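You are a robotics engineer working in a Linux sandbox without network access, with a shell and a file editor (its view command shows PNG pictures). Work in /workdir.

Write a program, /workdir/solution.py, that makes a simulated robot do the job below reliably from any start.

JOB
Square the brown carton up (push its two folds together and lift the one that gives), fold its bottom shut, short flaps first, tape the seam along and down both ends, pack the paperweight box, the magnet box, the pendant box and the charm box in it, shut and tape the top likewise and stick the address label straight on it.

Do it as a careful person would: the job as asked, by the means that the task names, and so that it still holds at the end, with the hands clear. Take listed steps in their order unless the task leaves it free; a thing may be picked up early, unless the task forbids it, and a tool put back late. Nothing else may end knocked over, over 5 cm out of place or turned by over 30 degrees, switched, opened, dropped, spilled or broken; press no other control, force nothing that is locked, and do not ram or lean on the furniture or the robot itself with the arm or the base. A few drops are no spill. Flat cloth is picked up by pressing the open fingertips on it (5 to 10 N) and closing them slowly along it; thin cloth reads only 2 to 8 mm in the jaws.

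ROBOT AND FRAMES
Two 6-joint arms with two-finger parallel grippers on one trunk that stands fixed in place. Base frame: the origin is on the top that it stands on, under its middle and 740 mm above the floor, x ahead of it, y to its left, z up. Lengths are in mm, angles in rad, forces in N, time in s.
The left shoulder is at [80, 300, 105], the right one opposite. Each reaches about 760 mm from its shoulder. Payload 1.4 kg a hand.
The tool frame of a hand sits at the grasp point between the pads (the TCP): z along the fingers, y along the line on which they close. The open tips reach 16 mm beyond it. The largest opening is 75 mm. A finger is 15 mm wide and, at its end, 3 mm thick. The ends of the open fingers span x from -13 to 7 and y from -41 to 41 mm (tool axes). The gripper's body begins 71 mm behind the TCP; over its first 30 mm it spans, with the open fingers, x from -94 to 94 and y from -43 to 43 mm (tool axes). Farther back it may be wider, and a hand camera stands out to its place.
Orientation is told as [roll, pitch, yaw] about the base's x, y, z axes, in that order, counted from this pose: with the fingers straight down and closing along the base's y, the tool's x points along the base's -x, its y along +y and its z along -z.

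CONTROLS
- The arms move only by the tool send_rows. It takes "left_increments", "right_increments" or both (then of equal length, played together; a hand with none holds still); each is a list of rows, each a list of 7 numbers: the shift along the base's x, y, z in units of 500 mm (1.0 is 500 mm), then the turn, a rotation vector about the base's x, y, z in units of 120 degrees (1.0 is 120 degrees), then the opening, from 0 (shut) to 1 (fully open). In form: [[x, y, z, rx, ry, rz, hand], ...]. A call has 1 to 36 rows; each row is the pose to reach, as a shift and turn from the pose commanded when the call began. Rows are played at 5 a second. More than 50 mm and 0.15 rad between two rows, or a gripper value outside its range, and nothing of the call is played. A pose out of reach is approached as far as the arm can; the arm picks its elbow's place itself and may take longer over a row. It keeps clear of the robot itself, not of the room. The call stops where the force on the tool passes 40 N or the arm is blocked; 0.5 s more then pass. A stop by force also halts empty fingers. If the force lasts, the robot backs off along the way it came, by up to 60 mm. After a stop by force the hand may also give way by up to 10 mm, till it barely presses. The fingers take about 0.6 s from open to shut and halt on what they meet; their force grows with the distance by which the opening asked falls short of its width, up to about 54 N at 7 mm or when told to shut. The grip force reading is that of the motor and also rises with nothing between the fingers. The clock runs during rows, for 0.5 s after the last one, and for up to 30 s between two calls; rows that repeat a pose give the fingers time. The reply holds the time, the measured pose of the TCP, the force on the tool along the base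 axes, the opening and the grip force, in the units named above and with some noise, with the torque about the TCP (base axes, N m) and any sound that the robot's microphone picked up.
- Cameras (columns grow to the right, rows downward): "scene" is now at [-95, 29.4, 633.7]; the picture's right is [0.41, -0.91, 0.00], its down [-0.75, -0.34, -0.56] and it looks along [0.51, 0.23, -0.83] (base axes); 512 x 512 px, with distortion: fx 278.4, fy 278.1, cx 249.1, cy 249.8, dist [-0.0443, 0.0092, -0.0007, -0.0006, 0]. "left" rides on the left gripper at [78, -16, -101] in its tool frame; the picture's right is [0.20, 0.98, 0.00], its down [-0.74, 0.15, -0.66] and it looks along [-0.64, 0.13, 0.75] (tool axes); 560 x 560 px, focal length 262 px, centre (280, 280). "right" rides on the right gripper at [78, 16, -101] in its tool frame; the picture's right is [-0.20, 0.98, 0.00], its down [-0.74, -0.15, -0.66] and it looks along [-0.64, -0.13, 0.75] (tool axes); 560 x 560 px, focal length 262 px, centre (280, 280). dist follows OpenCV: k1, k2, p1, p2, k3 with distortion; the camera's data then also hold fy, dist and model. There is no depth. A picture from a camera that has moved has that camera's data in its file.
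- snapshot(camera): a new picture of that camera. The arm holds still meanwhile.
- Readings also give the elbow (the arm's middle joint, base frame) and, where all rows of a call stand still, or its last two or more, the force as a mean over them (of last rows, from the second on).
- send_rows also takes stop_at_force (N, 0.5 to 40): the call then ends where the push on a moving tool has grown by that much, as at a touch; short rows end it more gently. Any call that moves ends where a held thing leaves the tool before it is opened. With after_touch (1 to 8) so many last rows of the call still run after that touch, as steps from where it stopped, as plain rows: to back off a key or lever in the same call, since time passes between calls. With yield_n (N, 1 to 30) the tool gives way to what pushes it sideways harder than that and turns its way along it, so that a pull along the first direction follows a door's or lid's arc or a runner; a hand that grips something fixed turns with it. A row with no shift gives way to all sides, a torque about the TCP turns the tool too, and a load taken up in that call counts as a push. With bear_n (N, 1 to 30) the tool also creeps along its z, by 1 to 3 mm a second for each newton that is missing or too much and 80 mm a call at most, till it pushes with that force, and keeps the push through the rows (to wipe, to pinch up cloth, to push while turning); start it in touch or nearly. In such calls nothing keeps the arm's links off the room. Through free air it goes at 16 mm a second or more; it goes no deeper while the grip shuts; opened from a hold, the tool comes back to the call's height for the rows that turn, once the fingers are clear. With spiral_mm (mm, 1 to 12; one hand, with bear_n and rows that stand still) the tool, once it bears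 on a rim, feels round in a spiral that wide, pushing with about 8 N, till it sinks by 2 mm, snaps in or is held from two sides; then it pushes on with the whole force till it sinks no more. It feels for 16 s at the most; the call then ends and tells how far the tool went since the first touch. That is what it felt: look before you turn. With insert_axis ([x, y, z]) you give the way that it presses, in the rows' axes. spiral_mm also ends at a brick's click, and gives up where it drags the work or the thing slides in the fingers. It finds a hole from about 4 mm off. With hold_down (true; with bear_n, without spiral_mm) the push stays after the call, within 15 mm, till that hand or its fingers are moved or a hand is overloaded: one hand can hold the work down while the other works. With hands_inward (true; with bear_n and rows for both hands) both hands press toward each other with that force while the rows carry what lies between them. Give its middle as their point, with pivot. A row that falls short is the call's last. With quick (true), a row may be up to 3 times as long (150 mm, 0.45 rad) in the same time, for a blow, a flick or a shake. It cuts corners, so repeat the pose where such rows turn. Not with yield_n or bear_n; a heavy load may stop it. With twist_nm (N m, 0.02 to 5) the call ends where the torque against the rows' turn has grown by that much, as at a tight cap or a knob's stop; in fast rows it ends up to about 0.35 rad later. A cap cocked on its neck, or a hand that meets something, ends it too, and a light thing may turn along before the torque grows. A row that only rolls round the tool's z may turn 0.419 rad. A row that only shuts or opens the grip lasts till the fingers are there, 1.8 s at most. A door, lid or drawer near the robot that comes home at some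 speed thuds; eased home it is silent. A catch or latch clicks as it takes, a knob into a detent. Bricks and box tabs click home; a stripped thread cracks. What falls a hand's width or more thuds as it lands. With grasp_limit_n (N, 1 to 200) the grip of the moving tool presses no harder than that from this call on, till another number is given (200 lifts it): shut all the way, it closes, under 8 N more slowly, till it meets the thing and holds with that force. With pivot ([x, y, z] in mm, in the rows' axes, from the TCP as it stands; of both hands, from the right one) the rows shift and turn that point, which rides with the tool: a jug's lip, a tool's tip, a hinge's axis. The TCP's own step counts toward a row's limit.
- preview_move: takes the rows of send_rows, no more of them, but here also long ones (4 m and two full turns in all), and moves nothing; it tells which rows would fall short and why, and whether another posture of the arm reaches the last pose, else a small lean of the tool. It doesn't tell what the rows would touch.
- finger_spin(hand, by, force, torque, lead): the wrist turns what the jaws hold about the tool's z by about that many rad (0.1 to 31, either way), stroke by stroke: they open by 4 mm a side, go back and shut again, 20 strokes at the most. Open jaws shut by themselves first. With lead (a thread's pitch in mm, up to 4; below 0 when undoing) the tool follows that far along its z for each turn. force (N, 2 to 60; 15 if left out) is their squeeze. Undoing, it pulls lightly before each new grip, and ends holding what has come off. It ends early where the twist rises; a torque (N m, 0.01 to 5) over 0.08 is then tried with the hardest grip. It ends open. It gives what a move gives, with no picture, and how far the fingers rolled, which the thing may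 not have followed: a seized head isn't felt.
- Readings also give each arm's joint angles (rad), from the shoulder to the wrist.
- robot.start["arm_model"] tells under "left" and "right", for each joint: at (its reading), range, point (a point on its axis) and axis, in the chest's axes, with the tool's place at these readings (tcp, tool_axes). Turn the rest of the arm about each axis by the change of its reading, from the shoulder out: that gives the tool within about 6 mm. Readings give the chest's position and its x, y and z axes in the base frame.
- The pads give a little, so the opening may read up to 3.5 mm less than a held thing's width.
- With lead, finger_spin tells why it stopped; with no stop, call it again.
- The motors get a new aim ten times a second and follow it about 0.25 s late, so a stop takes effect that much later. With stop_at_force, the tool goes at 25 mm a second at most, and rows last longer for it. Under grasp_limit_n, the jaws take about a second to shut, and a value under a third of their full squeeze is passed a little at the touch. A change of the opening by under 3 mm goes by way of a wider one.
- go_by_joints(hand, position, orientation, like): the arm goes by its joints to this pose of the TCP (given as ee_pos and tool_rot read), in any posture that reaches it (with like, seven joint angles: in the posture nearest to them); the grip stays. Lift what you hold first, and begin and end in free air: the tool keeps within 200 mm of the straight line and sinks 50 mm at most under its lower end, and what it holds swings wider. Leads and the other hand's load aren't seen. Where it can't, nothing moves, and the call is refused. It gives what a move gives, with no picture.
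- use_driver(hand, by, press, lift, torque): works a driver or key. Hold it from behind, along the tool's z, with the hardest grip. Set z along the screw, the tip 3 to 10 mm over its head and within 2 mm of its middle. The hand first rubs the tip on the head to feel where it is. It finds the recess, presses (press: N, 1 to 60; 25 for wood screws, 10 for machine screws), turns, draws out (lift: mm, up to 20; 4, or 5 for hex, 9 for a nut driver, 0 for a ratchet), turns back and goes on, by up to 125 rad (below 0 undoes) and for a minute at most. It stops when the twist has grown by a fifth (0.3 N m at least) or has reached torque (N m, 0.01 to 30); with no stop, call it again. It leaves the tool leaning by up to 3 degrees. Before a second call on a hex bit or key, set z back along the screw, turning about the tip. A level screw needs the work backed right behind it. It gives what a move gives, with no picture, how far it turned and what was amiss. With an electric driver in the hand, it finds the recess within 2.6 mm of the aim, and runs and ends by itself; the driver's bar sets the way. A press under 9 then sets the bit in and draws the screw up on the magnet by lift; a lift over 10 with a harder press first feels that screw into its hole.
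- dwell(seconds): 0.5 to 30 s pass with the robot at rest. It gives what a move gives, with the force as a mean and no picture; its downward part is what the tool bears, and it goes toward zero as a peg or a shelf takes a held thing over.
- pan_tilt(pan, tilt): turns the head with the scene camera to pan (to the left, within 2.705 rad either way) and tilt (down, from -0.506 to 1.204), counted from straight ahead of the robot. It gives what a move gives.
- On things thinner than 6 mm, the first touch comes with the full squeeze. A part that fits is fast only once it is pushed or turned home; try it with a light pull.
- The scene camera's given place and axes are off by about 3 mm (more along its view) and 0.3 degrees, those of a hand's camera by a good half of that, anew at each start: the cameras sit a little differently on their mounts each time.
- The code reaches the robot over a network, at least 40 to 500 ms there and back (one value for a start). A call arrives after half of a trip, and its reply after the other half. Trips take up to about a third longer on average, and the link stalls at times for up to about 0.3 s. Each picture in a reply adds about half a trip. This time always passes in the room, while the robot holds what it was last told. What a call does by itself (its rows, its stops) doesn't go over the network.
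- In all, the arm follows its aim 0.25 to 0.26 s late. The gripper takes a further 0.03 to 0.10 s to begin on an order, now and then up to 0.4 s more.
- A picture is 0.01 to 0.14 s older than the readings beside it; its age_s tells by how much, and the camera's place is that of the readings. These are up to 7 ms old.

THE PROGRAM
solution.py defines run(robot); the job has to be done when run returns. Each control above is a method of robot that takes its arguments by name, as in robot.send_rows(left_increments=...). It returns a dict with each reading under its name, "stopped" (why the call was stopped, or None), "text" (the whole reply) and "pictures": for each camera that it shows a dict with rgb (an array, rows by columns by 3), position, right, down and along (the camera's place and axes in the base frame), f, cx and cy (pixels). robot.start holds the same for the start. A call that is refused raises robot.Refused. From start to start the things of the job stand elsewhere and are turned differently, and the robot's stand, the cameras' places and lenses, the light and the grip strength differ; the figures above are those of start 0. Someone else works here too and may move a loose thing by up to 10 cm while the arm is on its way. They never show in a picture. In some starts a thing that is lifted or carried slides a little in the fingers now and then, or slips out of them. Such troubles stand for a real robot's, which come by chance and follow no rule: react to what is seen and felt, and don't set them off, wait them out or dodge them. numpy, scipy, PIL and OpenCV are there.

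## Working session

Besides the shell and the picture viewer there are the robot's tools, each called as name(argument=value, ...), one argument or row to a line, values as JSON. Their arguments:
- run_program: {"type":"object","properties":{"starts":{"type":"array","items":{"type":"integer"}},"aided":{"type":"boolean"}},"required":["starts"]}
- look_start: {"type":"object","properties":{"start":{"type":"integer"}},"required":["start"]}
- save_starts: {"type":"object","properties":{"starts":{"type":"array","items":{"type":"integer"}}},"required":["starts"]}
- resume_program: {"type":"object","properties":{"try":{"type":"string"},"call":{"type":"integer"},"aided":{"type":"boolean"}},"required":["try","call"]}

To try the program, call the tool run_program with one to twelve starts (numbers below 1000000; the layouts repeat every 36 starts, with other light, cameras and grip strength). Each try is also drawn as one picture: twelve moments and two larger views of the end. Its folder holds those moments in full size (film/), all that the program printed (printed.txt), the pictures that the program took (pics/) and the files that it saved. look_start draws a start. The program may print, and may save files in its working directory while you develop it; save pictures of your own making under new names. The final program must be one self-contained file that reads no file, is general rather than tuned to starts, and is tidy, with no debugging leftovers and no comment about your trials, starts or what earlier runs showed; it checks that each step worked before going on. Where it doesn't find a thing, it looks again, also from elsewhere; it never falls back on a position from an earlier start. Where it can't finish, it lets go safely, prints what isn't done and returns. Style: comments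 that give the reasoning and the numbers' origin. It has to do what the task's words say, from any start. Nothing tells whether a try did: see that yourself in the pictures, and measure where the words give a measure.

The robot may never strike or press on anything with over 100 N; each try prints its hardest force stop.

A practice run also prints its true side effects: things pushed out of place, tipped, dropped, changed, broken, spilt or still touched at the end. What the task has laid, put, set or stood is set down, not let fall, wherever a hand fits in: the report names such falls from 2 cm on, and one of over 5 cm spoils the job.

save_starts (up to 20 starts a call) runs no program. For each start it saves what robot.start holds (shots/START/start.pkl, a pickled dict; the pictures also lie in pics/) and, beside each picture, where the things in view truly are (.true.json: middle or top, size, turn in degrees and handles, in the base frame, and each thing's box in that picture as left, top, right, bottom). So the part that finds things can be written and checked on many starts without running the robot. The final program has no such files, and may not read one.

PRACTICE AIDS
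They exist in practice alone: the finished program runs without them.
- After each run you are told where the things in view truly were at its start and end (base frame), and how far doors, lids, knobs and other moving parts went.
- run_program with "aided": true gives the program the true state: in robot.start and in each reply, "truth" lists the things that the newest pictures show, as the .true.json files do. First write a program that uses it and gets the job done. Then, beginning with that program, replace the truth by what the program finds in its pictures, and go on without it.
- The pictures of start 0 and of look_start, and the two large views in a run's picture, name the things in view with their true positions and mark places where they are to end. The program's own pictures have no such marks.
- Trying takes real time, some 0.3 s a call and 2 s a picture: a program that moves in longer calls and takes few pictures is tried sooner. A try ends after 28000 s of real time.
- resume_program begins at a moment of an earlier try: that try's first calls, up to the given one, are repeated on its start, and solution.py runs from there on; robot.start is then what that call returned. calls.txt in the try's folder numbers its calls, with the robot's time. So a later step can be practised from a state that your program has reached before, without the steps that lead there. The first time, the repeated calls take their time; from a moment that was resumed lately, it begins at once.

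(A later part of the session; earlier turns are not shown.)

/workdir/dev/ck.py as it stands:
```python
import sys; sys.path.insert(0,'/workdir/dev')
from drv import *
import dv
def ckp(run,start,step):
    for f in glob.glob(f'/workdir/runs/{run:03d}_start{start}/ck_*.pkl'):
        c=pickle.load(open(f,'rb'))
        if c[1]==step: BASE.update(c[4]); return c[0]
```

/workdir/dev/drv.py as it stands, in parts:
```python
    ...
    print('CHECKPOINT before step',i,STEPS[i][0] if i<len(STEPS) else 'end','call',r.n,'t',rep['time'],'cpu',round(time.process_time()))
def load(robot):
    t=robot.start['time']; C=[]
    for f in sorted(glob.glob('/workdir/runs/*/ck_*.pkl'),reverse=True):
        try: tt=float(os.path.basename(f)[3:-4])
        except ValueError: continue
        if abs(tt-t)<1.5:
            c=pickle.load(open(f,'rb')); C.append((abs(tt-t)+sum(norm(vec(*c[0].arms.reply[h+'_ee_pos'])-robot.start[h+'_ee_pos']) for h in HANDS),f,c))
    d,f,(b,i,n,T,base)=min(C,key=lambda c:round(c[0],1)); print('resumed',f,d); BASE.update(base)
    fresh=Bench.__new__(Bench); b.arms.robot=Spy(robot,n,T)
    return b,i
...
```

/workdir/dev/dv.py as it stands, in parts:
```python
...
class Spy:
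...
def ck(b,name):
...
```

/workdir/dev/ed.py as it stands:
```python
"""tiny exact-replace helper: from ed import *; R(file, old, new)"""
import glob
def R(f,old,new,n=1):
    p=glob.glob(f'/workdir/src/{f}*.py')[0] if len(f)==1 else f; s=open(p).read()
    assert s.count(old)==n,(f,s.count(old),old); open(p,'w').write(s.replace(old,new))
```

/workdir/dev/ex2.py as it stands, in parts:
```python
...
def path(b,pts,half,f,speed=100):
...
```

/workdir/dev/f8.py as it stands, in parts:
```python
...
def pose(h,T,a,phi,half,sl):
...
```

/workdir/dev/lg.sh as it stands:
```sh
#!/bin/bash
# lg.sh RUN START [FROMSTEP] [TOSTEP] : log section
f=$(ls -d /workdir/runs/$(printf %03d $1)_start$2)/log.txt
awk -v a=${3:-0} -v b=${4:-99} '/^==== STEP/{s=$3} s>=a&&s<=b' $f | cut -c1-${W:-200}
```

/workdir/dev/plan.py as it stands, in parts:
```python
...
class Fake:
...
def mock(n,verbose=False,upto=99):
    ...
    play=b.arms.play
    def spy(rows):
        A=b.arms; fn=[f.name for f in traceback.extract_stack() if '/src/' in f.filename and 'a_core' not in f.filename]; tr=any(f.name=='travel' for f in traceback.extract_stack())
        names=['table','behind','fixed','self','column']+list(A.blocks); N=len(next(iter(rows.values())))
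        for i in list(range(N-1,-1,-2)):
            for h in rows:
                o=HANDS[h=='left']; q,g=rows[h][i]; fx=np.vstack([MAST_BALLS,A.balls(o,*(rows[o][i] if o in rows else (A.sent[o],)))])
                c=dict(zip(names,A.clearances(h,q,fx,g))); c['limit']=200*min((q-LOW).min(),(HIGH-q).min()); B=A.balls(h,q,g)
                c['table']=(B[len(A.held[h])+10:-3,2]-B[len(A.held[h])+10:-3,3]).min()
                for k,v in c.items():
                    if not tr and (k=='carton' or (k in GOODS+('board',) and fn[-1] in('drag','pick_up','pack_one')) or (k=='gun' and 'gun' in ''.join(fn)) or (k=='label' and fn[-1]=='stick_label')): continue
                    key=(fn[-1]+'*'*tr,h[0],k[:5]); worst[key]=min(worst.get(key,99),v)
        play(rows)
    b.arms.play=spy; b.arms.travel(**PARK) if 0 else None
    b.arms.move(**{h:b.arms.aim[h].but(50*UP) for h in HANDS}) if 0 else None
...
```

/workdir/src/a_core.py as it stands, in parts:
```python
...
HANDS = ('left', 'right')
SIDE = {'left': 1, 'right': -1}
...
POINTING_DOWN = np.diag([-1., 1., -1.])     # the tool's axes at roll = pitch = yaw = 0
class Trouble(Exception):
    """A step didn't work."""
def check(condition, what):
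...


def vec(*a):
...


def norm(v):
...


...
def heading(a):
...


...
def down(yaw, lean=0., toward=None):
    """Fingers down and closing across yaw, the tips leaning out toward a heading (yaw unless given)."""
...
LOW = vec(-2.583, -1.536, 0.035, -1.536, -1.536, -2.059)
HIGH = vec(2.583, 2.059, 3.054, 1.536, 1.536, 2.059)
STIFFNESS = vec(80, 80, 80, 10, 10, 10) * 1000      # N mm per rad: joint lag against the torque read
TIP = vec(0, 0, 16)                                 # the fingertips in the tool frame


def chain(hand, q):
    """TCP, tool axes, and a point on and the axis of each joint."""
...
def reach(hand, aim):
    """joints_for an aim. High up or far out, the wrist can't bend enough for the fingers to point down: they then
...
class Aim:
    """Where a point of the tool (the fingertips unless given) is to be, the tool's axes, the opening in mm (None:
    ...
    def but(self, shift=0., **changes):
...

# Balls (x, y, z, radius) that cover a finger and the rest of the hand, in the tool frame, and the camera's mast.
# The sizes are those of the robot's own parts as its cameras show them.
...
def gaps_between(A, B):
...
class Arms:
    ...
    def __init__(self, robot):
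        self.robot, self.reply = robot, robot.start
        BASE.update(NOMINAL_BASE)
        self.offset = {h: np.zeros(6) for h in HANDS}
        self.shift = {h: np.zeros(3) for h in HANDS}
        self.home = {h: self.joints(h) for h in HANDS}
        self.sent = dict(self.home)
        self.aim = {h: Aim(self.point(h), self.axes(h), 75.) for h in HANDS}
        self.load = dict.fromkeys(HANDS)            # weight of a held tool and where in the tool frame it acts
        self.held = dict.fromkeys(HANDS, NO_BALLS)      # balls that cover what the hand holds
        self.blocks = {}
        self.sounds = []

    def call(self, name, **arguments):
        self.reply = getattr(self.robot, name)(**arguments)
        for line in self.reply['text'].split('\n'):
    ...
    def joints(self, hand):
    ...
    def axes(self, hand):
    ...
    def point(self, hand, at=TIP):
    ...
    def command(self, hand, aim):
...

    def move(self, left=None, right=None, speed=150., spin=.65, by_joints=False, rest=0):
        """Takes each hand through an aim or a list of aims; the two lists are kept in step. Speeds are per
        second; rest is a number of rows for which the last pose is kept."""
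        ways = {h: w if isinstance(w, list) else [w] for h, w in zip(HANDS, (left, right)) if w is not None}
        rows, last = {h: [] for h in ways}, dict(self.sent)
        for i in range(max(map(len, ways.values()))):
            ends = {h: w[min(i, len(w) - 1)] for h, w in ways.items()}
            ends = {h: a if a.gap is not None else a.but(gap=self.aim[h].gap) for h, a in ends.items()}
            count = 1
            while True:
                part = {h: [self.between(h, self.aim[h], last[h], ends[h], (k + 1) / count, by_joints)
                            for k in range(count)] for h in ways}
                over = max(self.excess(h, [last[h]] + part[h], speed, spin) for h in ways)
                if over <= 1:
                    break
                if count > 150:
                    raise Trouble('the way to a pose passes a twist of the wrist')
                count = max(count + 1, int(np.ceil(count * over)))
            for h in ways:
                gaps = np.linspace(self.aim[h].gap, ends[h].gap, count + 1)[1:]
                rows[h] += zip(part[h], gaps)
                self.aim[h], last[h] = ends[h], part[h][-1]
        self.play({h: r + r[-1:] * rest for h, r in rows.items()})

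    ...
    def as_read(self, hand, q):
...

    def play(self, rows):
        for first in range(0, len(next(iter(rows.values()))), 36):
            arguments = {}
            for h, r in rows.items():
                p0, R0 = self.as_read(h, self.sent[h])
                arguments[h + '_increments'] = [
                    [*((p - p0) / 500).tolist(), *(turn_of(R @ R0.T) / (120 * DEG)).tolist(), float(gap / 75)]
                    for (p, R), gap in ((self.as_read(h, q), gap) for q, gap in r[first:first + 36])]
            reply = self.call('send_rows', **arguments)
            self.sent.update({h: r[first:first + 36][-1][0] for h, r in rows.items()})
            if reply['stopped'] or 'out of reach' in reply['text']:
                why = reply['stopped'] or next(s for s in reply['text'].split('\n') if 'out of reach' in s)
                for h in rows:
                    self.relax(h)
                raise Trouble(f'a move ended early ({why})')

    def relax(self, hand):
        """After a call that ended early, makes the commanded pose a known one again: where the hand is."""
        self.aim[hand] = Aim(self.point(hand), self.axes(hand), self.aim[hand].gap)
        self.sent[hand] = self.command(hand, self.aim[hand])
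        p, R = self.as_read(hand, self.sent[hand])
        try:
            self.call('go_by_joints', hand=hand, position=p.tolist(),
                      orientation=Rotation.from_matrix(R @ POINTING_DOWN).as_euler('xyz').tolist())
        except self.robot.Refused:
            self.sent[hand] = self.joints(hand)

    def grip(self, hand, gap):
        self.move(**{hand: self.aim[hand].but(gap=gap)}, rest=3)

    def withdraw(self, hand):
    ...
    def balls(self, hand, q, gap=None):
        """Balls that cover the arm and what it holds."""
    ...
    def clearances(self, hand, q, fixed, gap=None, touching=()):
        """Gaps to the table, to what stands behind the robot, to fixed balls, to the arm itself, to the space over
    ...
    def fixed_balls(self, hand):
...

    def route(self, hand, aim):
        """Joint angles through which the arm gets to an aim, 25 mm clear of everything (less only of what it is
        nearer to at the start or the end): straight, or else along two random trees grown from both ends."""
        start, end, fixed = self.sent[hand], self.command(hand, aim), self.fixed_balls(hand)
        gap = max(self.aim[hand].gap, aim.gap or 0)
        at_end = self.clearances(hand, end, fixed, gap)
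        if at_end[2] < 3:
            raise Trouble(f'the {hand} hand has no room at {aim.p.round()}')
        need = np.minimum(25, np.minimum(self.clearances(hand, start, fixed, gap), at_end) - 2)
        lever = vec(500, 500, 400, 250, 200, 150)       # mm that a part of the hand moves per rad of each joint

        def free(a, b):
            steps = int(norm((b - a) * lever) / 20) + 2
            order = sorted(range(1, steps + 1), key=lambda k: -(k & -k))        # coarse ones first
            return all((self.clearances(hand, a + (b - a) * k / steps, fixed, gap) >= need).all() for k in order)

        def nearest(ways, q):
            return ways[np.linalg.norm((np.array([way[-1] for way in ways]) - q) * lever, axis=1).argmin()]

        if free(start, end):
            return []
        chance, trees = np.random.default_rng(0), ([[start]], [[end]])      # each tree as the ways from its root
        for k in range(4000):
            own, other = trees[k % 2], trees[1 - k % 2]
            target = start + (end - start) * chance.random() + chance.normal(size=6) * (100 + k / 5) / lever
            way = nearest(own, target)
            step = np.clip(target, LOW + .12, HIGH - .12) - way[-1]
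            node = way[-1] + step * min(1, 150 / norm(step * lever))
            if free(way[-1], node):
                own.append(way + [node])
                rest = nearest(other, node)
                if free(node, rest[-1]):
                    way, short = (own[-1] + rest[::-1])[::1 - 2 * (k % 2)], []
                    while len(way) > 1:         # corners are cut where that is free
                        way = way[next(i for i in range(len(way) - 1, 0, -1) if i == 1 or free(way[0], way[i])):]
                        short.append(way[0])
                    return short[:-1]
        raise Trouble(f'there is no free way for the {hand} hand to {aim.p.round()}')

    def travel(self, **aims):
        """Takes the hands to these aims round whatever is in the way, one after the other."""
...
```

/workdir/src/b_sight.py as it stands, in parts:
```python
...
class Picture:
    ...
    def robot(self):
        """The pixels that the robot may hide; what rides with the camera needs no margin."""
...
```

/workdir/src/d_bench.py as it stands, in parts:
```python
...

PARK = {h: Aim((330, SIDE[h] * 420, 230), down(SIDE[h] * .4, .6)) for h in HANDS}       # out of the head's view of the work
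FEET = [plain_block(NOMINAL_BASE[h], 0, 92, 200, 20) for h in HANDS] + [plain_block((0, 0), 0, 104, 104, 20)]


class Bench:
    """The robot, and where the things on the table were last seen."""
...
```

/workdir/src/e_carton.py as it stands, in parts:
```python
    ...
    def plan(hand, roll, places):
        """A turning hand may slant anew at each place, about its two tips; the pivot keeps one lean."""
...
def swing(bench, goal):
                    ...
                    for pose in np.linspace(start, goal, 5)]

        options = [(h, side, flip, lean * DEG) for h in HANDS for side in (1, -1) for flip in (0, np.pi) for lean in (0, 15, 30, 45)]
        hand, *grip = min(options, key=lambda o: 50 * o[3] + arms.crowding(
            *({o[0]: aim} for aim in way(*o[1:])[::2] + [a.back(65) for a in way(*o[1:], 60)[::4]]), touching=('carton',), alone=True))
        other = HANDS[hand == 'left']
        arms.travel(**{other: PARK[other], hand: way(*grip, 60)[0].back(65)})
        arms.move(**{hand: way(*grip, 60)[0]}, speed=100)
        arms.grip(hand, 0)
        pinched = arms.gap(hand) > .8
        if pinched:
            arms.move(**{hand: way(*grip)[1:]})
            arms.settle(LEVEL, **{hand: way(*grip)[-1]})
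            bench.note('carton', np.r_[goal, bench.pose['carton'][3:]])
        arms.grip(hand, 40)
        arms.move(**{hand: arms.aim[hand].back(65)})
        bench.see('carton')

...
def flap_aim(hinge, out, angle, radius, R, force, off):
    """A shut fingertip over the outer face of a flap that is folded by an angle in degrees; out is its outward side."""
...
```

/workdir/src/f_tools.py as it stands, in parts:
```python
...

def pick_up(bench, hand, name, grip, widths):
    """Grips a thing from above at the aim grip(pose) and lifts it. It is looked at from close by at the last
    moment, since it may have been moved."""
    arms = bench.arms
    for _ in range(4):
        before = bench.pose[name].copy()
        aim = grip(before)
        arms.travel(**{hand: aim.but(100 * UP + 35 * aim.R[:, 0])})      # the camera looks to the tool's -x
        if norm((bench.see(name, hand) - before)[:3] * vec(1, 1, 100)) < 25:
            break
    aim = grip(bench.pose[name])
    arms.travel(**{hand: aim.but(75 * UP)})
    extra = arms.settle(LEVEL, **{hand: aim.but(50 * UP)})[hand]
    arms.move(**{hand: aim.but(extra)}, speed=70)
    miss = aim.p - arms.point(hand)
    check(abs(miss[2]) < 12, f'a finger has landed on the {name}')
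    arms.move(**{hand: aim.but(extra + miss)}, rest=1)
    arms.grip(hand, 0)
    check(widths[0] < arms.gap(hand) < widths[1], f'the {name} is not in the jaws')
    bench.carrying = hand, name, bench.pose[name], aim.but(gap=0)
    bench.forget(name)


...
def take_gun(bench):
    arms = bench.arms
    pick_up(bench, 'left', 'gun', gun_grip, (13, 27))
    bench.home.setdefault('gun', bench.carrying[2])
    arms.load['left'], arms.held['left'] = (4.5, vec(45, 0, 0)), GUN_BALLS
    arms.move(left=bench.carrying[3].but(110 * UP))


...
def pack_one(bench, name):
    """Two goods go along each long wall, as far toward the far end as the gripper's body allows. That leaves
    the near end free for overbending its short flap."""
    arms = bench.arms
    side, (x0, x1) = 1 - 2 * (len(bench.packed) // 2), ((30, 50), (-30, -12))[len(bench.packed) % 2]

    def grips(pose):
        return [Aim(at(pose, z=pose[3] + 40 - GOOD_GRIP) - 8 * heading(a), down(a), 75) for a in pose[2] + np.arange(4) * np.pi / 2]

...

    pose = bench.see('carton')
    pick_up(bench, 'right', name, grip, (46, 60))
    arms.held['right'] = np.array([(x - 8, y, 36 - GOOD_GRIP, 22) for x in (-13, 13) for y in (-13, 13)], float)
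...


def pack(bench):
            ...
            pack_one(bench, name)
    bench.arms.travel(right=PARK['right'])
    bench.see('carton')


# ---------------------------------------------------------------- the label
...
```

```bash
cd /workdir; cp -r src /workdir/dev/src_088; cat > /tmp/e1.py <<'EOF'
import sys; sys.path.insert(0,'/workdir/dev')
from ed import *
R('a', """    def move(self, left=None, right=None, speed=150., spin=.65, by_joints=False, rest=0):""",
"""    def move(self, left=None, right=None, speed=150., spin=.65, by_joints=False, rest=0, **options):""")
R('a', """        self.play({h: r + r[-1:] * rest for h, r in rows.items()})""",
"""        self.play({h: r + r[-1:] * rest for h, r in rows.items()}, **options)""")
R('a', """    def play(self, rows):
        for first in range(0, len(next(iter(rows.values()))), 36):
            arguments = {}
""", """    def play(self, rows, **arguments):
        for first in range(0, len(next(iter(rows.values()))), 36):
""")
R('a', """                for h in rows:
                    self.relax(h)
                raise Trouble(f'a move ended early ({why})')

    def relax(self, hand):
        \"\"\"After a call that ended early, makes the commanded pose a known one again: where the hand is.\"\"\"
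        self.aim[hand] = Aim(self.point(hand), self.axes(hand), self.aim[hand].gap)
        self.sent[hand] = self.command(hand, self.aim[hand])
        p, R = self.as_read(hand, self.sent[hand])
        try:
            self.call('go_by_joints', hand=hand, position=p.tolist(),
                      orientation=Rotation.from_matrix(R @ POINTING_DOWN).as_euler('xyz').tolist())
        except self.robot.Refused:
            self.sent[hand] = self.joints(hand)

    def grip(self, hand, gap):
        self.move(**{hand: self.aim[hand].but(gap=gap)}, rest=3)
""", """                self.relax()
                raise Trouble(f'a move ended early ({why})')

    def relax(self):
        \"\"\"A call that ends early changes the commanded poses of both hands. This makes them known ones again:
        where the hands are.\"\"\"
        for h in HANDS:
            self.aim[h] = Aim(self.point(h), self.axes(h), self.aim[h].gap)
            self.sent[h] = self.command(h, self.aim[h])
            p, R = self.as_read(h, self.sent[h])
            try:
                self.call('go_by_joints', hand=h, position=p.tolist(),
                          orientation=Rotation.from_matrix(R @ POINTING_DOWN).as_euler('xyz').tolist())
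            except self.robot.Refused:
                self.sent[h] = self.joints(h)

    def grip(self, hand, gap, **options):
        self.move(**{hand: self.aim[hand].but(gap=gap)}, rest=5 if options else 3, **options)
""")
old=open('/workdir/src/a_core.py').read()
i=old.index("    def route(self, hand, aim):")
new=old[:i]+'''    def route(self, hand, aim):
        """Joint angles through which the arm gets to an aim, 25 mm clear of everything: straight, or else along two
        random trees grown from both ends. Where an end is nearer to something, the gap may grow by 1 in 12 from there."""
        start, end, fixed = self.sent[hand], self.command(hand, aim), self.fixed_balls(hand)
        gap = max(self.aim[hand].gap, aim.gap or 0)
        at_start, at_end = (self.clearances(hand, q, fixed, gap) for q in (start, end))
        check(at_end[2] > 3, f'the {hand} hand has no room at {aim.p.round()}')
        lever = vec(500, 500, 400, 250, 200, 150)       # mm that a part of the hand moves per rad of each joint

        def roomy(q):
            need = np.minimum(at_start + norm((q - start) * lever) / 12, at_end + norm((q - end) * lever) / 12)
            return (self.clearances(hand, q, fixed, gap) >= np.minimum(need - 5, 25)).all()

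        def free(a, b):
            steps = int(norm((b - a) * lever) / 20) + 2
            order = sorted(range(1, steps + 1), key=lambda k: -(k & -k))        # coarse ones first
            return all(roomy(a + (b - a) * k / steps) for k in order)

        def nearest(ways, q):
            return ways[np.linalg.norm((np.array([way[-1] for way in ways]) - q) * lever, axis=1).argmin()]

        if free(start, end):
            return []
        trees = [[start]], [[end]]      # each tree as the ways from its root
        for k in range(4000):
            own, other = trees[k % 2], trees[1 - k % 2]
            target = start + (end - start) * self.chance.random() + self.chance.normal(size=6) * (100 + k / 5) / lever
            way = nearest(own, target)
            step = np.clip(target, LOW + .12, HIGH - .12) - way[-1]
            node = way[-1] + step * min(1, 150 / norm(step * lever))
            if free(way[-1], node):
                own.append(way + [node])
                rest = nearest(other, node)
                if free(node, rest[-1]):
                    way, short = (own[-1] + rest[::-1])[::1 - 2 * (k % 2)], []
                    while len(way) > 1:         # corners are cut where that is free
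                        way = way[next(i for i in range(len(way) - 1, 0, -1) if i == 1 or free(way[0], way[i])):]
                        short.append(way[0])
                    return short[:-1]
        raise Trouble(f'there is no free way for the {hand} hand to {aim.p.round()}')

    def travel(self, **aims):
        """Takes the hands to these aims round whatever is in the way, one after the other. If the first finds no
        way, the second makes room for it."""
        for hand, aim in aims.items():
            try:
                detour = self.route(hand, aim)
            except Trouble:
                other = HANDS[hand == 'left']
                if hand != next(iter(aims)) or other not in aims:
                    raise
                self.travel(**{other: PARK[other]})
                detour = self.route(hand, aim)
            for leg in [Aim(*chain(hand, q)[:2], at=0 * X) for q in detour] + [aim]:        # it halts at each corner
                self.move(**{hand: leg}, by_joints=True, speed=170 if self.load[hand] else 230, spin=.73)
            if norm(self.point(hand, aim.at) - aim.p) > 45:
                self.relax()
                raise Trouble(f'the {hand} hand has not arrived at {aim.p.round()}')
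'''
open('/workdir/src/a_core.py','w').write(new)
R('a', """        self.sounds = []

    def call""", """        self.sounds = []
        self.chance = np.random.default_rng(0)

    def call""")
R('a', """# Balls (x, y, z, radius) that cover a finger""", """PARK = {h: Aim((330, SIDE[h] * 420, 230), down(SIDE[h] * .4, .6)) for h in HANDS}       # out of the head's view of the work

# Balls (x, y, z, radius) that cover a finger""")
R('d', """PARK = {h: Aim((330, SIDE[h] * 420, 230), down(SIDE[h] * .4, .6)) for h in HANDS}       # out of the head's view of the work
""", "")
R('f', "def pick_up(bench, hand, name, grip, widths):", "def pick_up(bench, hand, name, grip, widths, squeeze):")
R('f', """    arms.grip(hand, 0)
    check(widths[0]""", """    arms.grip(hand, 0, grasp_limit_n=squeeze)
    check(widths[0]""")
R('f', "pick_up(bench, 'left', 'gun', gun_grip, (13, 27))", "pick_up(bench, 'left', 'gun', gun_grip, (13, 27), NO_LIMIT)")
R('f', "pick_up(bench, 'right', name, grip, (46, 60))", "pick_up(bench, 'right', name, grip, (46, 60), 22)       # the full squeeze would crack a box")
R('f', """    bench.arms.travel(right=PARK['right'])
    bench.see('carton')
""", """    bench.arms.travel(right=PARK['right'])
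    bench.arms.grip('right', 50, grasp_limit_n=NO_LIMIT)
    bench.see('carton')
""")
R('a', """TIP = vec(0, 0, 16)                                 # the fingertips in the tool frame
""", """TIP = vec(0, 0, 16)                                 # the fingertips in the tool frame
NO_LIMIT = 200                                      # as a limit of the grip's force
""")
R('/workdir/dev/plan.py', "def spy(rows):", "def spy(rows,**kw):")
R('/workdir/dev/plan.py', "        play(rows)\n", "        play(rows,**kw)\n")
R('/workdir/dev/drv.py', "fresh=Bench.__new__(Bench); b.arms.robot=Spy(robot,n,T)", "b.arms.robot=Spy(robot,n,T); upgrade(b)")
R('/workdir/dev/drv.py', "def load(robot):", """def upgrade(b):
    \"\"\"old checkpoints lack newer attributes\"\"\"
    if not hasattr(b.arms,'chance'): b.arms.chance=np.random.default_rng(0)
    if not hasattr(b,'tries'): b.tries=0
def load(robot):""")
R('/workdir/dev/ck.py', "BASE.update(c[4]); return c[0]", "BASE.update(c[4]); upgrade(c[0]); return c[0]")
EOF
python /tmp/e1.py; cat dev/hx.py dev/dv.py | cut -c1-220; nproc; W=170 dev/lg.sh 88 1 9 9 | head -30
```

```text
"""harness for the full program: records pictures with truth, checkpoints"""
from dv import *
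import dv
from PIL import Image
def record():
    look=Eyes.look
    def f(self,camera):
        p=look(self,camera); r=self.arms.robot
        d={k:v for k,v in p.__dict__.items() if k!='log'}; d.update(truth=dict(r.fresh),all=dict(r.T),n=r.n,tag=[x.name for x in traceback.extract_stack()[:-1] if '/src/' in x.filename],tool={h:chain(h,self.arms.joints(h
        pickle.dump(d,open('looks.pkl','ab')); return p
    Eyes.look=f
def rundirs(run): return sorted(glob.glob(f'/workdir/runs/{int(run):03d}_*'),key=lambda d:int(d.split('start')[-1]))
def looks(d,sel=None):
    out=[]; F=[f for f in sorted(glob.glob(d+'/pics/*.png'),key=lambda f:int(os.path.basename(f).split('_')[0])) if not os.path.basename(f).startswith('000')]
    with open(d+'/looks.pkl','rb') as fh:
        for i,f in enumerate(F):
            try: m=pickle.load(fh)
            except EOFError: break
            assert m['camera'] in f,(f,m['camera'])
            if sel and not sel(m): continue
            p=Picture.__new__(Picture); p.__dict__.update(m); p.file=f; p.i=i; p.rgb=np.array(Image.open(f).convert('RGB'))
            p.log=np.log(cv2.GaussianBlur(p.rgb.astype(np.float32),(0,0),.6)+4); out.append(p)
    return out
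def outline(p,parts,col=(0,255,0),im=None,z=1):
    im=cv2.resize(p.rgb,None,fx=z,fy=z,interpolation=cv2.INTER_CUBIC) if im is None else im
    for part in parts: cv2.polylines(im,[cv2.convexHull(((p.pixels(part)*z-.5)*16).astype(np.int32))],True,col,1,cv2.LINE_AA,4)
    return im
def sheet(ims,cols=4,size=400,out='/workdir/pics/m.png',names=None):
    ims=[cv2.resize(a,(size,int(size*a.shape[0]/a.shape[1])),interpolation=cv2.INTER_AREA if a.shape[1]>size else cv2.INTER_CUBIC) for a in ims]; h=max(a.shape[0] for a in ims); cols=min(cols,len(ims))
    S=np.zeros((h*((len(ims)+cols-1)//cols),size*cols,3),np.uint8)
    for i,a in enumerate(ims):
        if names: cv2.putText(a,str(names[i]),(3,14),0,.5,(255,0,255),1)
        S[i//cols*h:i//cols*h+a.shape[0],i%cols*size:i%cols*size+size]=a
    Image.fromarray(S).save(out)
"""dev harness: loads src/*.py into this namespace; checkpoints, truth"""
import glob,pickle,sys,os,time,traceback
for _f in sorted(glob.glob('/workdir/src/[a-z]_*.py')): exec(compile(open(_f).read(),_f,'exec'),globals())
np.set_printoptions(precision=1,suppress=True,linewidth=220)
class Spy:
    def __init__(s,robot,n=0,T=None):
        s._r=robot; s.start=robot.start; s.Refused=robot.Refused; s.n=n; s.T=T or {}; s.fresh={}; s.note(robot.start)
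    def note(s,r):
        if r.get('pictures') or r is s.start:
            s.fresh={t['name'].replace('brown carton ',''):t for t in r.get('truth',[]) or []}; s.T.update(s.fresh)
    def __getattr__(s,name):
        def f(**kw):
            r=getattr(s._r,name)(**kw); s.n+=1; s.note(r)
            ex=[l for l in r['text'].split('\n') if l and not l.startswith(('time','left_','right_','chest','head pan','left joints','right joints','stops so')) and 'changed by as much' not in l and name!='snapshot']
            if ex: print('  >>',s.n,' | '.join(ex)[:300])
            return r
        return f
def begin(robot,cls,resume=None):
    sys.stdout=open('log.txt','w',buffering=1)
    if resume:
        d=glob.glob(f'/workdir/runs/{int(resume[0]):03d}_*')[0]
        st=pickle.load(open(f'{d}/ck_{resume[1]}.pkl','rb'))
        spy=Spy(robot,st.pop('_n'),st.pop('_T')); b=cls.__new__(cls); b.__dict__.update(dict(offset={h:np.zeros(6) for h in HANDS},held=dict.fromkeys(HANDS,np.zeros((0,4))),blocks={},shift={h:np.zeros(3) for h in HANDS})
    else: b=cls(Spy(robot))
    return b
def ck(b,name):
    d={k:v for k,v in b.__dict__.items() if k!='robot' and not callable(v)}; d['_n']=b.robot.n; d['_T']=b.robot.T
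    pickle.dump(d,open(f'ck_{name}.pkl','wb')); print('CHECKPOINT',name,'call',b.robot.n,'t',b.reply['time'])
def show(b,*hs,tag=''):
    for h in hs or HANDS:
        a=b.aim[h]; p=b.point(h,a.at)
        print(f' [{b.robot.n}] {tag} {h[0]} at',p,'off',p-a.p,turn_of(b.axes(h)@a.R.T)/DEG,'F',b.force(h),'gap',b.gap(h))
def snap(b,cam='scene'): return b.robot.snapshot(camera=cam)['pictures'][cam]
def angles(b,tag='',cam='scene'):
    snap(b,cam); T=b.robot.fresh
    c=T.get('brown carton',{})
    print('   ANG',tag,' '.join(''.join(x[0] for x in k.split()[:2])+f"={t['now']:.0f}" for k,t in sorted(T.items()) if 'now' in t),'| front',c.get('centre'),c.get('yaw'),c.get('tilt'),'inside',T.get('inside',{}).get('to
def tr(b,*names,cam='scene'):
    if cam: snap(b,cam)
    for k,t in b.robot.fresh.items():
        if any(n in k for n in names): print('   ',k,{a:v for a,v in t.items() if a not in('name','box','size','moves','shut_open')})
def guard(f):
    def g(robot):
        try: f(robot)
        except Exception: traceback.print_exc(file=sys.stdout)
    return g
def fixcam(c,h,off,q=None):
    """hand picture's camera corrected by joint offsets (tool pose recovered from the camera's own data)"""
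    s=1 if h=='left' else -1
    M=np.column_stack([unit(vec(s*.2,.98,0)),unit(vec(-.74,s*.15,-.66)),unit(vec(-.64,s*.13,.75))]); M=Rotation.from_matrix(M).as_matrix()
    A=np.column_stack([c['right'],c['down'],c['along']]); R=A@M.T; o=vec(78,-16*s,-101); p=np.array(c['position'])-R@o
    q=joints_for(h,p,R)[0]; p2,R2=chain(h,q+off)[:2]; A2=R2@M
    return dict(c,position=p2+R2@o,right=A2[:,0],down=A2[:,1],along=A2[:,2])
2
==== STEP 9 packing the goods
266 410s swing:294 L [330 418 226] off[-0 -2 -4] 1d F[-0 -1 -2] g50
267 412s swing:294 R [267 -63 203] off[-1 -1 0] 0d F[-0 -3 -3] g60
268 414s swing:295 R [300 -67 149] off[-0 -1 3] 1d F[-0 2 2] g60
269 415s swing:296 R [300 -67 148] off[-0 -2 2] 0d F[1 0 1] g3
270 418s swing:299 R [349 -44 148] off[0 2 2] 1d F[-4 -1 -0] g3
271 419s swing:300 R [349 -44 148] off[0 2 2] 1d F[-2 -1 -0] g3
272 420s swing:300 R [349 -45 148] off[0 3 2] 1d F[-2 0 -0] g3
273 421s swing:302 R [349 -46 148] off[0 2 2] 1d F[-1 -1 -2] g40
274 423s swing:303 R [341 -78 195] off[1 1 -7] 1d F[-1 -0 -2] g40
275 SEE swing:304 carton [279. -26.] [75. -3.  2.  2.  3.] ov 0.98 | true [279. -25.  52.] a=74 ez=[ -0.   0. 100.] th=87 fb=90 rb=90
276 424s pack:252 L [330 418 227] off[-0 -2 -3] 1d F[0 -0 -1] g50
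277 SEE pack_one:234 carton [279. -26.] [75. -4.  2.  2.  3.] ov 0.98 | true [279. -25.  52.] a=74 ez=[ -0.   0. 100.] th=87 fb=90 rb=90
278 427s pick_up:12 R [246 -217 137] off[2 -1 3] 1d F[1 -1 1] g75
280 SEE pick_up:13 paperweight box [ 284. -228.] -14.0 ov 0.90 | true [285.0, -228.0, 28.0] -104.0 tilt 0
281 428s pick_up:16 R [274 -225 113] off[-2 1 4] 1d F[-0 1 0] g75
282 429s pick_up:17 R [277 -225  87] off[1 1 3] 1d F[1 -0 2] g75
283 430s pick_up:17 R [275 -226  86] off[-0 1 2] 1d F[0 1 1] g75
284 432s pick_up:18 R [277 -225  37] off[1 2 3] 1d F[-0 0 2] g75
285 433s pick_up:21 R [277 -225  34] off[1 2 3] 1d F[-0 1 0] g75
286 434s pick_up:22 R [277 -225  34] off[2 2 3] 1d F[1 0 3] g53
287 436s pack_one:237 R [276 -225 117] off[-1 0 -7] 1d F[-1 -0 -4] g53
288 440s pack_one:238 R [255 -3 221] off[1 1 -4] 18d F[4 3 3] g53
289 442s pack_one:239 R [249 12 111] off[1 -2 1] 0d F[1 1 0] g53
290 444s pack_one:240 R [250 34 42] off[1 -1 4] 1d F[1 -0 2] g53
291 446s pack_one:242 R [248 32 43] off[-1 -2 5] 0d F[0 -1 1] g62
292 449s pack_one:245 R [250 -13 202] off[0 5 -3] 15d F[1 2 0] g50
293 SEE pack_one:234 carton [281. -19.] [75. -5.  1.  1.  3.] ov 0.98 | true [281. -18.  52.] a=75 ez=[  0.   0. 100.] th=87 bb=90 fb=90 lb=90 rb=90
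294 452s pick_up:12 R [219 -306 136] off[4 2 2] 3d F[1 1 0] g75
296 SEE pick_up:13 magnet box [ 254. -325.] -22.0 ov 0.94 | true [255.0, -323.0, 28.0] -112.0 tilt 0
```

```bash
cd /workdir; W=190 dev/lg.sh 88 28 5 6 | head -24; echo; W=190 dev/lg.sh 88 2 10 10 | head -12; echo; W=190 dev/lg.sh 88 0 10 10 | head -14; for s in 0 1 2 8 10 19 28 32 34; do echo $s; grep "SEE fold_short" runs/088_start$s/log.txt | cut -c1-220; done
```

```text
==== STEP 5 folding the short bottom flaps
150 205s fold_short_flaps:328 L [313 105 226] off[1 4 3] 1d F[-0 0 1] g0
151 209s fold_short_flaps:328 R [299 -164 225] off[2 -3 2] 1d F[1 -2 1] g0
152 CONFIRM carton [305. -29.] [86. -0. -1.  0. -2.] ov 0.98 was [304. -29.] [86. -0. -1.  0. -2.]
153 212s fold_short_flaps:330 L [304 16 168] off[-4 -3 7] 2d F[-3 0 4] g0 R [301 -75 167] off[-1 2 6] 2d F[2 -0 6] g0
154 214s fold_short_flaps:335 L [308 61 117] off[-2 0 1] 1d F[-3 -0 -2] g0
155 216s fold_short_flaps:337 L [305 24 150] off[-2  6 -11] 4d F[4 -4 2] g0
156 219s fold_short_flaps:335 R [298 -125 118] off[-0 -4 2] 0d F[-1 -0 0] g0
157 221s fold_short_flaps:337 R [299 -84 150] off[-2 -7 -11] 3d F[1 2 2] g0
158 223s fold_short_flaps:338 L [311 77 229] off[0 1 -5] 1d F[-2 -0 -3] g0 R [299 -135 229] off[1 -0 -5] 1d F[-1 1 -2] g0
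159 224s fold_short_flaps:339 L [313 126 284] off[2 -0 0] 12d F[1 -2 2] g0 R [298 -186 283] off[-0 -1 -0] 22d F[-0 2 -0] g0
160 SEE fold_short_flaps:342 carton [301. -51.] [84.  4. -1. 85. -3.] ov 0.99 | true [306. -53. 119.] a=-96 ez=[  -3.   -0. -100.] th=87 lb=80 rb=91
CHECKPOINT before step 6 folding the long bottom flaps call 161 t 225.8 cpu 24
==== STEP 6 folding the long bottom flaps
162 230s swing:294 L [329 417 229] off[-1 -3 -1] 1d F[1 0 1] g0
163 232s swing:294 R [224 -92 260] off[-1 -2 -2] 1d F[1 -2 2] g60
164 233s swing:295 R [231 -45 220] off[1 -1 4] 1d F[1 -0 1] g60
165 235s swing:296 R [230 -45 216] off[0 -1 -0] 0d F[1 -0 0] g3
166 238s swing:299 R [275 37 216] off[-1 -2 -0] 0d F[-0 -4 0] g3
167 239s swing:300 R [275 37 216] off[-1 -2 -0] 0d F[0 -3 0] g3
168 239s swing:300 R [277 40 215] off[-1 -2 -1] 0d F[-0 -3 1] g3
169 241s swing:302 R [277 40 216] off[-1 -2 -0] 0d F[-0 -3 -2] g40
170 242s swing:303 R [233 29 260] off[-0 -1 -2] 0d F[1 -5 -6] g40
171 SEE swing:304 carton [294. -30.] [15.  4. -1. 85. -2.] ov 0.99 | true [296. -32. 122.] a=-165 ez=[  -0.   -0. -100.] th=87 lb=80 rb=91

==== STEP 10 folding the short top flaps
338 532s fold_short_flaps:328 L [344 113 153] off[-1 3 -0] 6d F[-1 -0 -0] g0
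339 535s fold_short_flaps:328 R [255 -140 153] off[1 -3 0] 1d F[1 -1 1] g0
340 CONFIRM carton [299. -13.] [70. -7.  2. -1.  3.] ov 0.99 was [299. -13.] [70. -6.  1. -1.  3.]
341 539s fold_short_flaps:330 L [317 33 97] off[1 2 6] 1d F[1 0 5] g0 R [282 -59 91] off[-1 -1 -0] 1d F[-1 -0 2] g0
342 540s fold_short_flaps:335 L [321 42 69] off[1 0 4] 1d F[-1 -2 2] g0
343 541s fold_short_flaps:337 L [316 33 81] off[-0  2 -10] 2d F[-0 -1 0] g0
  >> 344 right hand out of reach, approached as far as the arm can: row 8 (row 8: the arm would meet the other arm; short by 6.0 mm and 0.087 rad)
FAILED fold_short_flaps:335 move:296 play:335 Trouble: a move ended early (right hand out of reach, approached as far as the arm can: row 8 (row 8: the arm would meet the other arm; short by
While folding the short top flaps: a move ended early (right hand out of reach, approached as far as the arm can: row 8 (row 8: the arm would meet the other arm; short by 6.0 mm and 0.087 ra
346 545s  L [314 30 82] off[-2 -3 1] 1d F[-1 -1 1] g12
347 546s  R [280 -80 49] off[4 6 0] 1d F[-0 1 0] g12

==== STEP 10 folding the short top flaps
333 560s fold_short_flaps:328 L [324 127 155] off[3 3 2] 6d F[0 0 2] g0
334 564s fold_short_flaps:328 R [245 -127 154] off[2 -1 1] 1d F[1 -1 3] g0
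335 CONFIRM carton [282.  -1.] [73. -6. -0. -1.  3.] ov 0.99 was [282.  -1.] [73. -6. -0. -1.  3.]
336 567s fold_short_flaps:330 L [297 47 97] off[0 2 7] 1d F[-0 1 4] g0 R [269 -46 91] off[2 0 0] 0d F[-3 -2 0] g0
337 568s fold_short_flaps:335 L [300 56 70] off[1 0 4] 1d F[-1 -1 3] g0
338 570s fold_short_flaps:337 L [298 47 86] off[2 2 -5] 1d F[1 -2 2] g0
339 572s fold_short_flaps:335 R [255 -86 47] off[0 2 2] 1d F[-0 1 -1] g0
340 574s fold_short_flaps:337 R [263 -52 80] off[-4 -6 -10] 3d F[2 2 2] g0
341 577s fold_short_flaps:338 L [311 101 163] off[-3 1 -1] 1d F[-3 -0 -1] g0 R [253 -98 163] off[3 3 -1] 1d F[-0 2 0] g0
342 578s fold_short_flaps:339 L [316 148 214] off[2 -2 1] 22d F[2 -0 3] g0 R [251 -150 211] off[1 2 -3] 0d F[-0 2 -3] g0
343 SEE fold_short_flaps:342 carton [282.  -1.] [73. -1. -1. 85.  3.] ov 0.99 | true [283.  -1.  52.] a=72 ez=[ -0.   0. 100.] th=87 bb=90 fb=90 lt=68 rb=90 rt=91
CHECKPOINT before step 11 folding the long top flaps call 344 t 579.6 cpu 30
0
159 SEE fold_short_flaps:342 carton [306. -61.] [86. -1.  1. 85. -2.] ov 0.99 | true [307. -62. 122.] a=-94 ez=[  -0.   -0. -100.] th=87 lb=87 rb=91
343 SEE fold_short_flaps:342 carton [282.  -1.] [73. -1. -1. 85.  3.] ov 0.99 | true [283.  -1.  52.] a=72 ez=[ -0.   0. 100.] th=87 bb=90 fb=90 lt=68 rb=90 rt=91
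1
172 SEE fold_short_flaps:342 carton [306. -46.] [83. -3.  3. 85. -2.] ov 0.98 | true [306. -45. 122.] a=-97 ez=[  -0.   -0. -100.] th=87 lb=87 rb=87
356 SEE fold_short_flaps:342 carton [279. -14.] [73. -3.  2. 85.  3.] ov 0.98 | true [279. -13.  52.] a=73 ez=[ -0.   0. 100.] th=87 bb=90 fb=90 lt=69 rb=90 rt=91
2
162 SEE fold_short_flaps:342 carton [306. -47.] [84. -2.  2. 85. -2.] ov 0.99 | true [307. -47. 122.] a=-96 ez=[  -0.   -0. -100.] th=87 lb=97 rb=98
8
162 SEE fold_short_flaps:342 carton [303. -49.] [84. -1. -1. 85. -3.] ov 0.99 | true [305. -48. 122.] a=-96 ez=[  -0.   -0. -100.] th=87 lb=84 rb=92
348 SEE fold_short_flaps:342 carton [282. -17.] [75. -1. -0. 85.  3.] ov 0.99 | true [283. -16.  52.] a=74 ez=[ -0.   0. 100.] th=87 bb=90 fb=90 lt=68 rb=90 rt=91
10
174 SEE fold_short_flaps:342 carton [306. -87.] [87. -3.  2. 85. -3.] ov 0.98 | true [305. -85. 122.] a=-93 ez=[  -0.   -0. -100.] th=87 lb=97 rb=99
19
158 SEE fold_short_flaps:342 carton [303. -42.] [84. -1.  0. 85. -3.] ov 0.99 | true [305. -43. 122.] a=-96 ez=[  -0.   -0. -100.] th=87 lb=85 rb=91
28
160 SEE fold_short_flaps:342 carton [301. -51.] [84.  4. -1. 85. -3.] ov 0.99 | true [306. -53. 119.] a=-96 ez=[  -3.   -0. -100.] th=87 lb=80 rb=91
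32
152 SEE fold_short_flaps:342 carton [301. -79.] [85. -2.  1. 85. -3.] ov 0.99 | true [302. -80. 122.] a=-95 ez=[  -0.   -0. -100.] th=87 lb=85 rb=87
34
186 SEE fold_short_flaps:342 carton [303. -42.] [85. -1.  2. 85. -3.] ov 0.99 | true [304. -42. 122.] a=-95 ez=[  -0.   -0. -100.] th=87 lb=99 rb=100
370 SEE fold_short_flaps:342 carton [279.  -6.] [71. -2. -0. 85.  3.] ov 0.99 | true [281.  -5.  52.] a=71 ez=[ -0.   0. 100.] th=87 bb=90 fb=90 lt=68 rb=90 rt=92
```

```bash
cd /workdir; cat > /tmp/s1.py <<'EOF'
import sys; sys.path.insert(0,'/workdir/dev')
from ck import *
def aim(b,pose,h,angle,r,lean,force=0,off=0):
    return flap_aim(at(pose, SIDE[h] * LONG / 2, 0, b.box()[0][2] - 5), SIDE[h] * heading(pose[2]), angle, r, down(pose[2] + np.pi * (h == 'left'), lean* DEG), force, off + 6)
def hh(b,st):
    A=b.arms; q={h:A.command(h,a) for h,a in st.items()}; B={h:A.balls(h,q[h],0) for h in st}
    G=gaps_between(B['left'],B['right']); i,j=np.unravel_index(G.argmin(),G.shape)
    return round(G.min()),i,j,[round(reach(h,a)[1],2) for h,a in st.items()],[round(A.clearances(h,q[h],MAST_BALLS,0)[:5].min()) for h in st]
for s,step in((2,10),(0,10),(10,10),(32,10),(28,5),(10,5)):
    b=ckp(88,s,step); pose=b.pose['carton']; print(s,step,pose[:2].round(),round(pose[2]/DEG))
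    for w in HANDS:
        o=HANDS[w=='left']
        if step==10 and w=='left': continue
        for wa,wl in((175,3),(168,8)):
            print('  ',w,wa,*[hh(b,{w:aim(b,pose,w,wa,54,wl,3),o:aim(b,pose,o,*x)})[::3] for x in((105,54,40,3),(90,54,45,3),(90,54,58,3),(90,38,50,4),(90,24,45,7),(90,24,55,7))])
EOF
python /tmp/s1.py
```

```text
2 10 [299. -13.] 70
   right 175 (-2, [np.float64(0.49), np.float64(0.55)]) (3, [np.float64(0.49), np.float64(0.52)]) (26, [np.float64(0.49), np.float64(0.53)]) (28, [np.float64(0.49), np.float64(0.5)]) (36, [np.float64(0.49), np.float64(0.43)]) (54, [np.float64(0.49), np.float64(0.45)])
   right 168 (10, [np.float64(0.57), np.float64(0.55)]) (14, [np.float64(0.57), np.float64(0.52)]) (37, [np.float64(0.57), np.float64(0.53)]) (40, [np.float64(0.57), np.float64(0.5)]) (48, [np.float64(0.57), np.float64(0.43)]) (66, [np.float64(0.57), np.float64(0.45)])
0 10 [282.  -1.] 73
   right 175 (-2, [np.float64(0.49), np.float64(0.59)]) (3, [np.float64(0.49), np.float64(0.57)]) (25, [np.float64(0.49), np.float64(0.54)]) (28, [np.float64(0.49), np.float64(0.55)]) (36, [np.float64(0.49), np.float64(0.48)]) (54, [np.float64(0.49), np.float64(0.49)])
   right 168 (10, [np.float64(0.57), np.float64(0.59)]) (14, [np.float64(0.57), np.float64(0.57)]) (37, [np.float64(0.57), np.float64(0.54)]) (39, [np.float64(0.57), np.float64(0.55)]) (47, [np.float64(0.57), np.float64(0.48)]) (65, [np.float64(0.57), np.float64(0.49)])
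10 10 [305. -49.] 64
   right 175 (-1, [np.float64(0.5), np.float64(0.48)]) (3, [np.float64(0.5), np.float64(0.46)]) (25, [np.float64(0.5), np.float64(0.53)]) (28, [np.float64(0.5), np.float64(0.43)]) (36, [np.float64(0.5), np.float64(0.37)]) (54, [np.float64(0.5), np.float64(0.39)])
   right 168 (11, [np.float64(0.58), np.float64(0.48)]) (14, [np.float64(0.58), np.float64(0.46)]) (37, [np.float64(0.58), np.float64(0.53)]) (40, [np.float64(0.58), np.float64(0.43)]) (48, [np.float64(0.58), np.float64(0.37)]) (66, [np.float64(0.58), np.float64(0.39)])
32 10 [300. -26.] 69
   right 175 (-1, [np.float64(0.5), np.float64(0.56)]) (3, [np.float64(0.5), np.float64(0.54)]) (26, [np.float64(0.5), np.float64(0.54)]) (28, [np.float64(0.5), np.float64(0.52)]) (37, [np.float64(0.5), np.float64(0.45)]) (55, [np.float64(0.5), np.float64(0.48)])
   right 168 (11, [np.float64(0.57), np.float64(0.56)]) (14, [np.float64(0.57), np.float64(0.54)]) (38, [np.float64(0.57), np.float64(0.54)]) (40, [np.float64(0.57), np.float64(0.52)]) (48, [np.float64(0.57), np.float64(0.45)]) (67, [np.float64(0.57), np.float64(0.48)])
28 5 [304. -29.] 86
   left 175 (13, [np.float64(0.16), np.float64(0.55)]) (17, [np.float64(0.16), np.float64(0.57)]) (44, [np.float64(0.16), np.float64(0.68)]) (44, [np.float64(0.16), np.float64(0.59)]) (51, [np.float64(0.16), np.float64(0.48)]) (72, [np.float64(0.16), np.float64(0.6)])
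   left 168 (25, [np.float64(0.22), np.float64(0.55)]) (28, [np.float64(0.22), np.float64(0.57)]) (55, [np.float64(0.22), np.float64(0.68)]) (55, [np.float64(0.22), np.float64(0.59)]) (62, [np.float64(0.22), np.float64(0.48)]) (83, [np.float64(0.22), np.float64(0.6)])
   right 175 (10, [np.float64(0.21), np.float64(0.54)]) (14, [np.float64(0.21), np.float64(0.58)]) (40, [np.float64(0.21), np.float64(0.68)]) (41, [np.float64(0.21), np.float64(0.63)]) (48, [np.float64(0.21), np.float64(0.51)]) (69, [np.float64(0.21), np.float64(0.67)])
   right 168 (22, [np.float64(0.26), np.float64(0.54)]) (25, [np.float64(0.26), np.float64(0.58)]) (52, [np.float64(0.26), np.float64(0.68)]) (53, [np.float64(0.26), np.float64(0.63)]) (60, [np.float64(0.26), np.float64(0.51)]) (81, [np.float64(0.26), np.float64(0.67)])
10 5 [305. -72.] 89
   left 175 (6, [np.float64(0.1), np.float64(0.39)]) (10, [np.float64(0.1), np.float64(0.38)]) (36, [np.float64(0.1), np.float64(0.48)]) (37, [np.float64(0.1), np.float64(0.35)]) (43, [np.float64(0.1), np.float64(0.27)]) (63, [np.float64(0.1), np.float64(0.3)])
   left 168 (17, [np.float64(0.18), np.float64(0.39)]) (21, [np.float64(0.18), np.float64(0.38)]) (47, [np.float64(0.18), np.float64(0.48)]) (48, [np.float64(0.18), np.float64(0.35)]) (54, [np.float64(0.18), np.float64(0.27)]) (74, [np.float64(0.18), np.float64(0.3)])
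   right 175 (21, [np.float64(0.21), np.float64(0.64)]) (25, [np.float64(0.21), np.float64(0.69)]) (51, [np.float64(0.21), np.float64(0.81)]) (52, [np.float64(0.21), np.float64(0.79)]) (60, [np.float64(0.21), np.float64(0.65)]) (81, [np.float64(0.21), np.float64(0.8)])
   right 168 (33, [np.float64(0.25), np.float64(0.64)]) (36, [np.float64(0.25), np.float64(0.69)]) (63, [np.float64(0.25), np.float64(0.81)]) (64, [np.float64(0.25), np.float64(0.79)]) (72, [np.float64(0.25), np.float64(0.65)]) (93, [np.float64(0.25), np.float64(0.8)])
```

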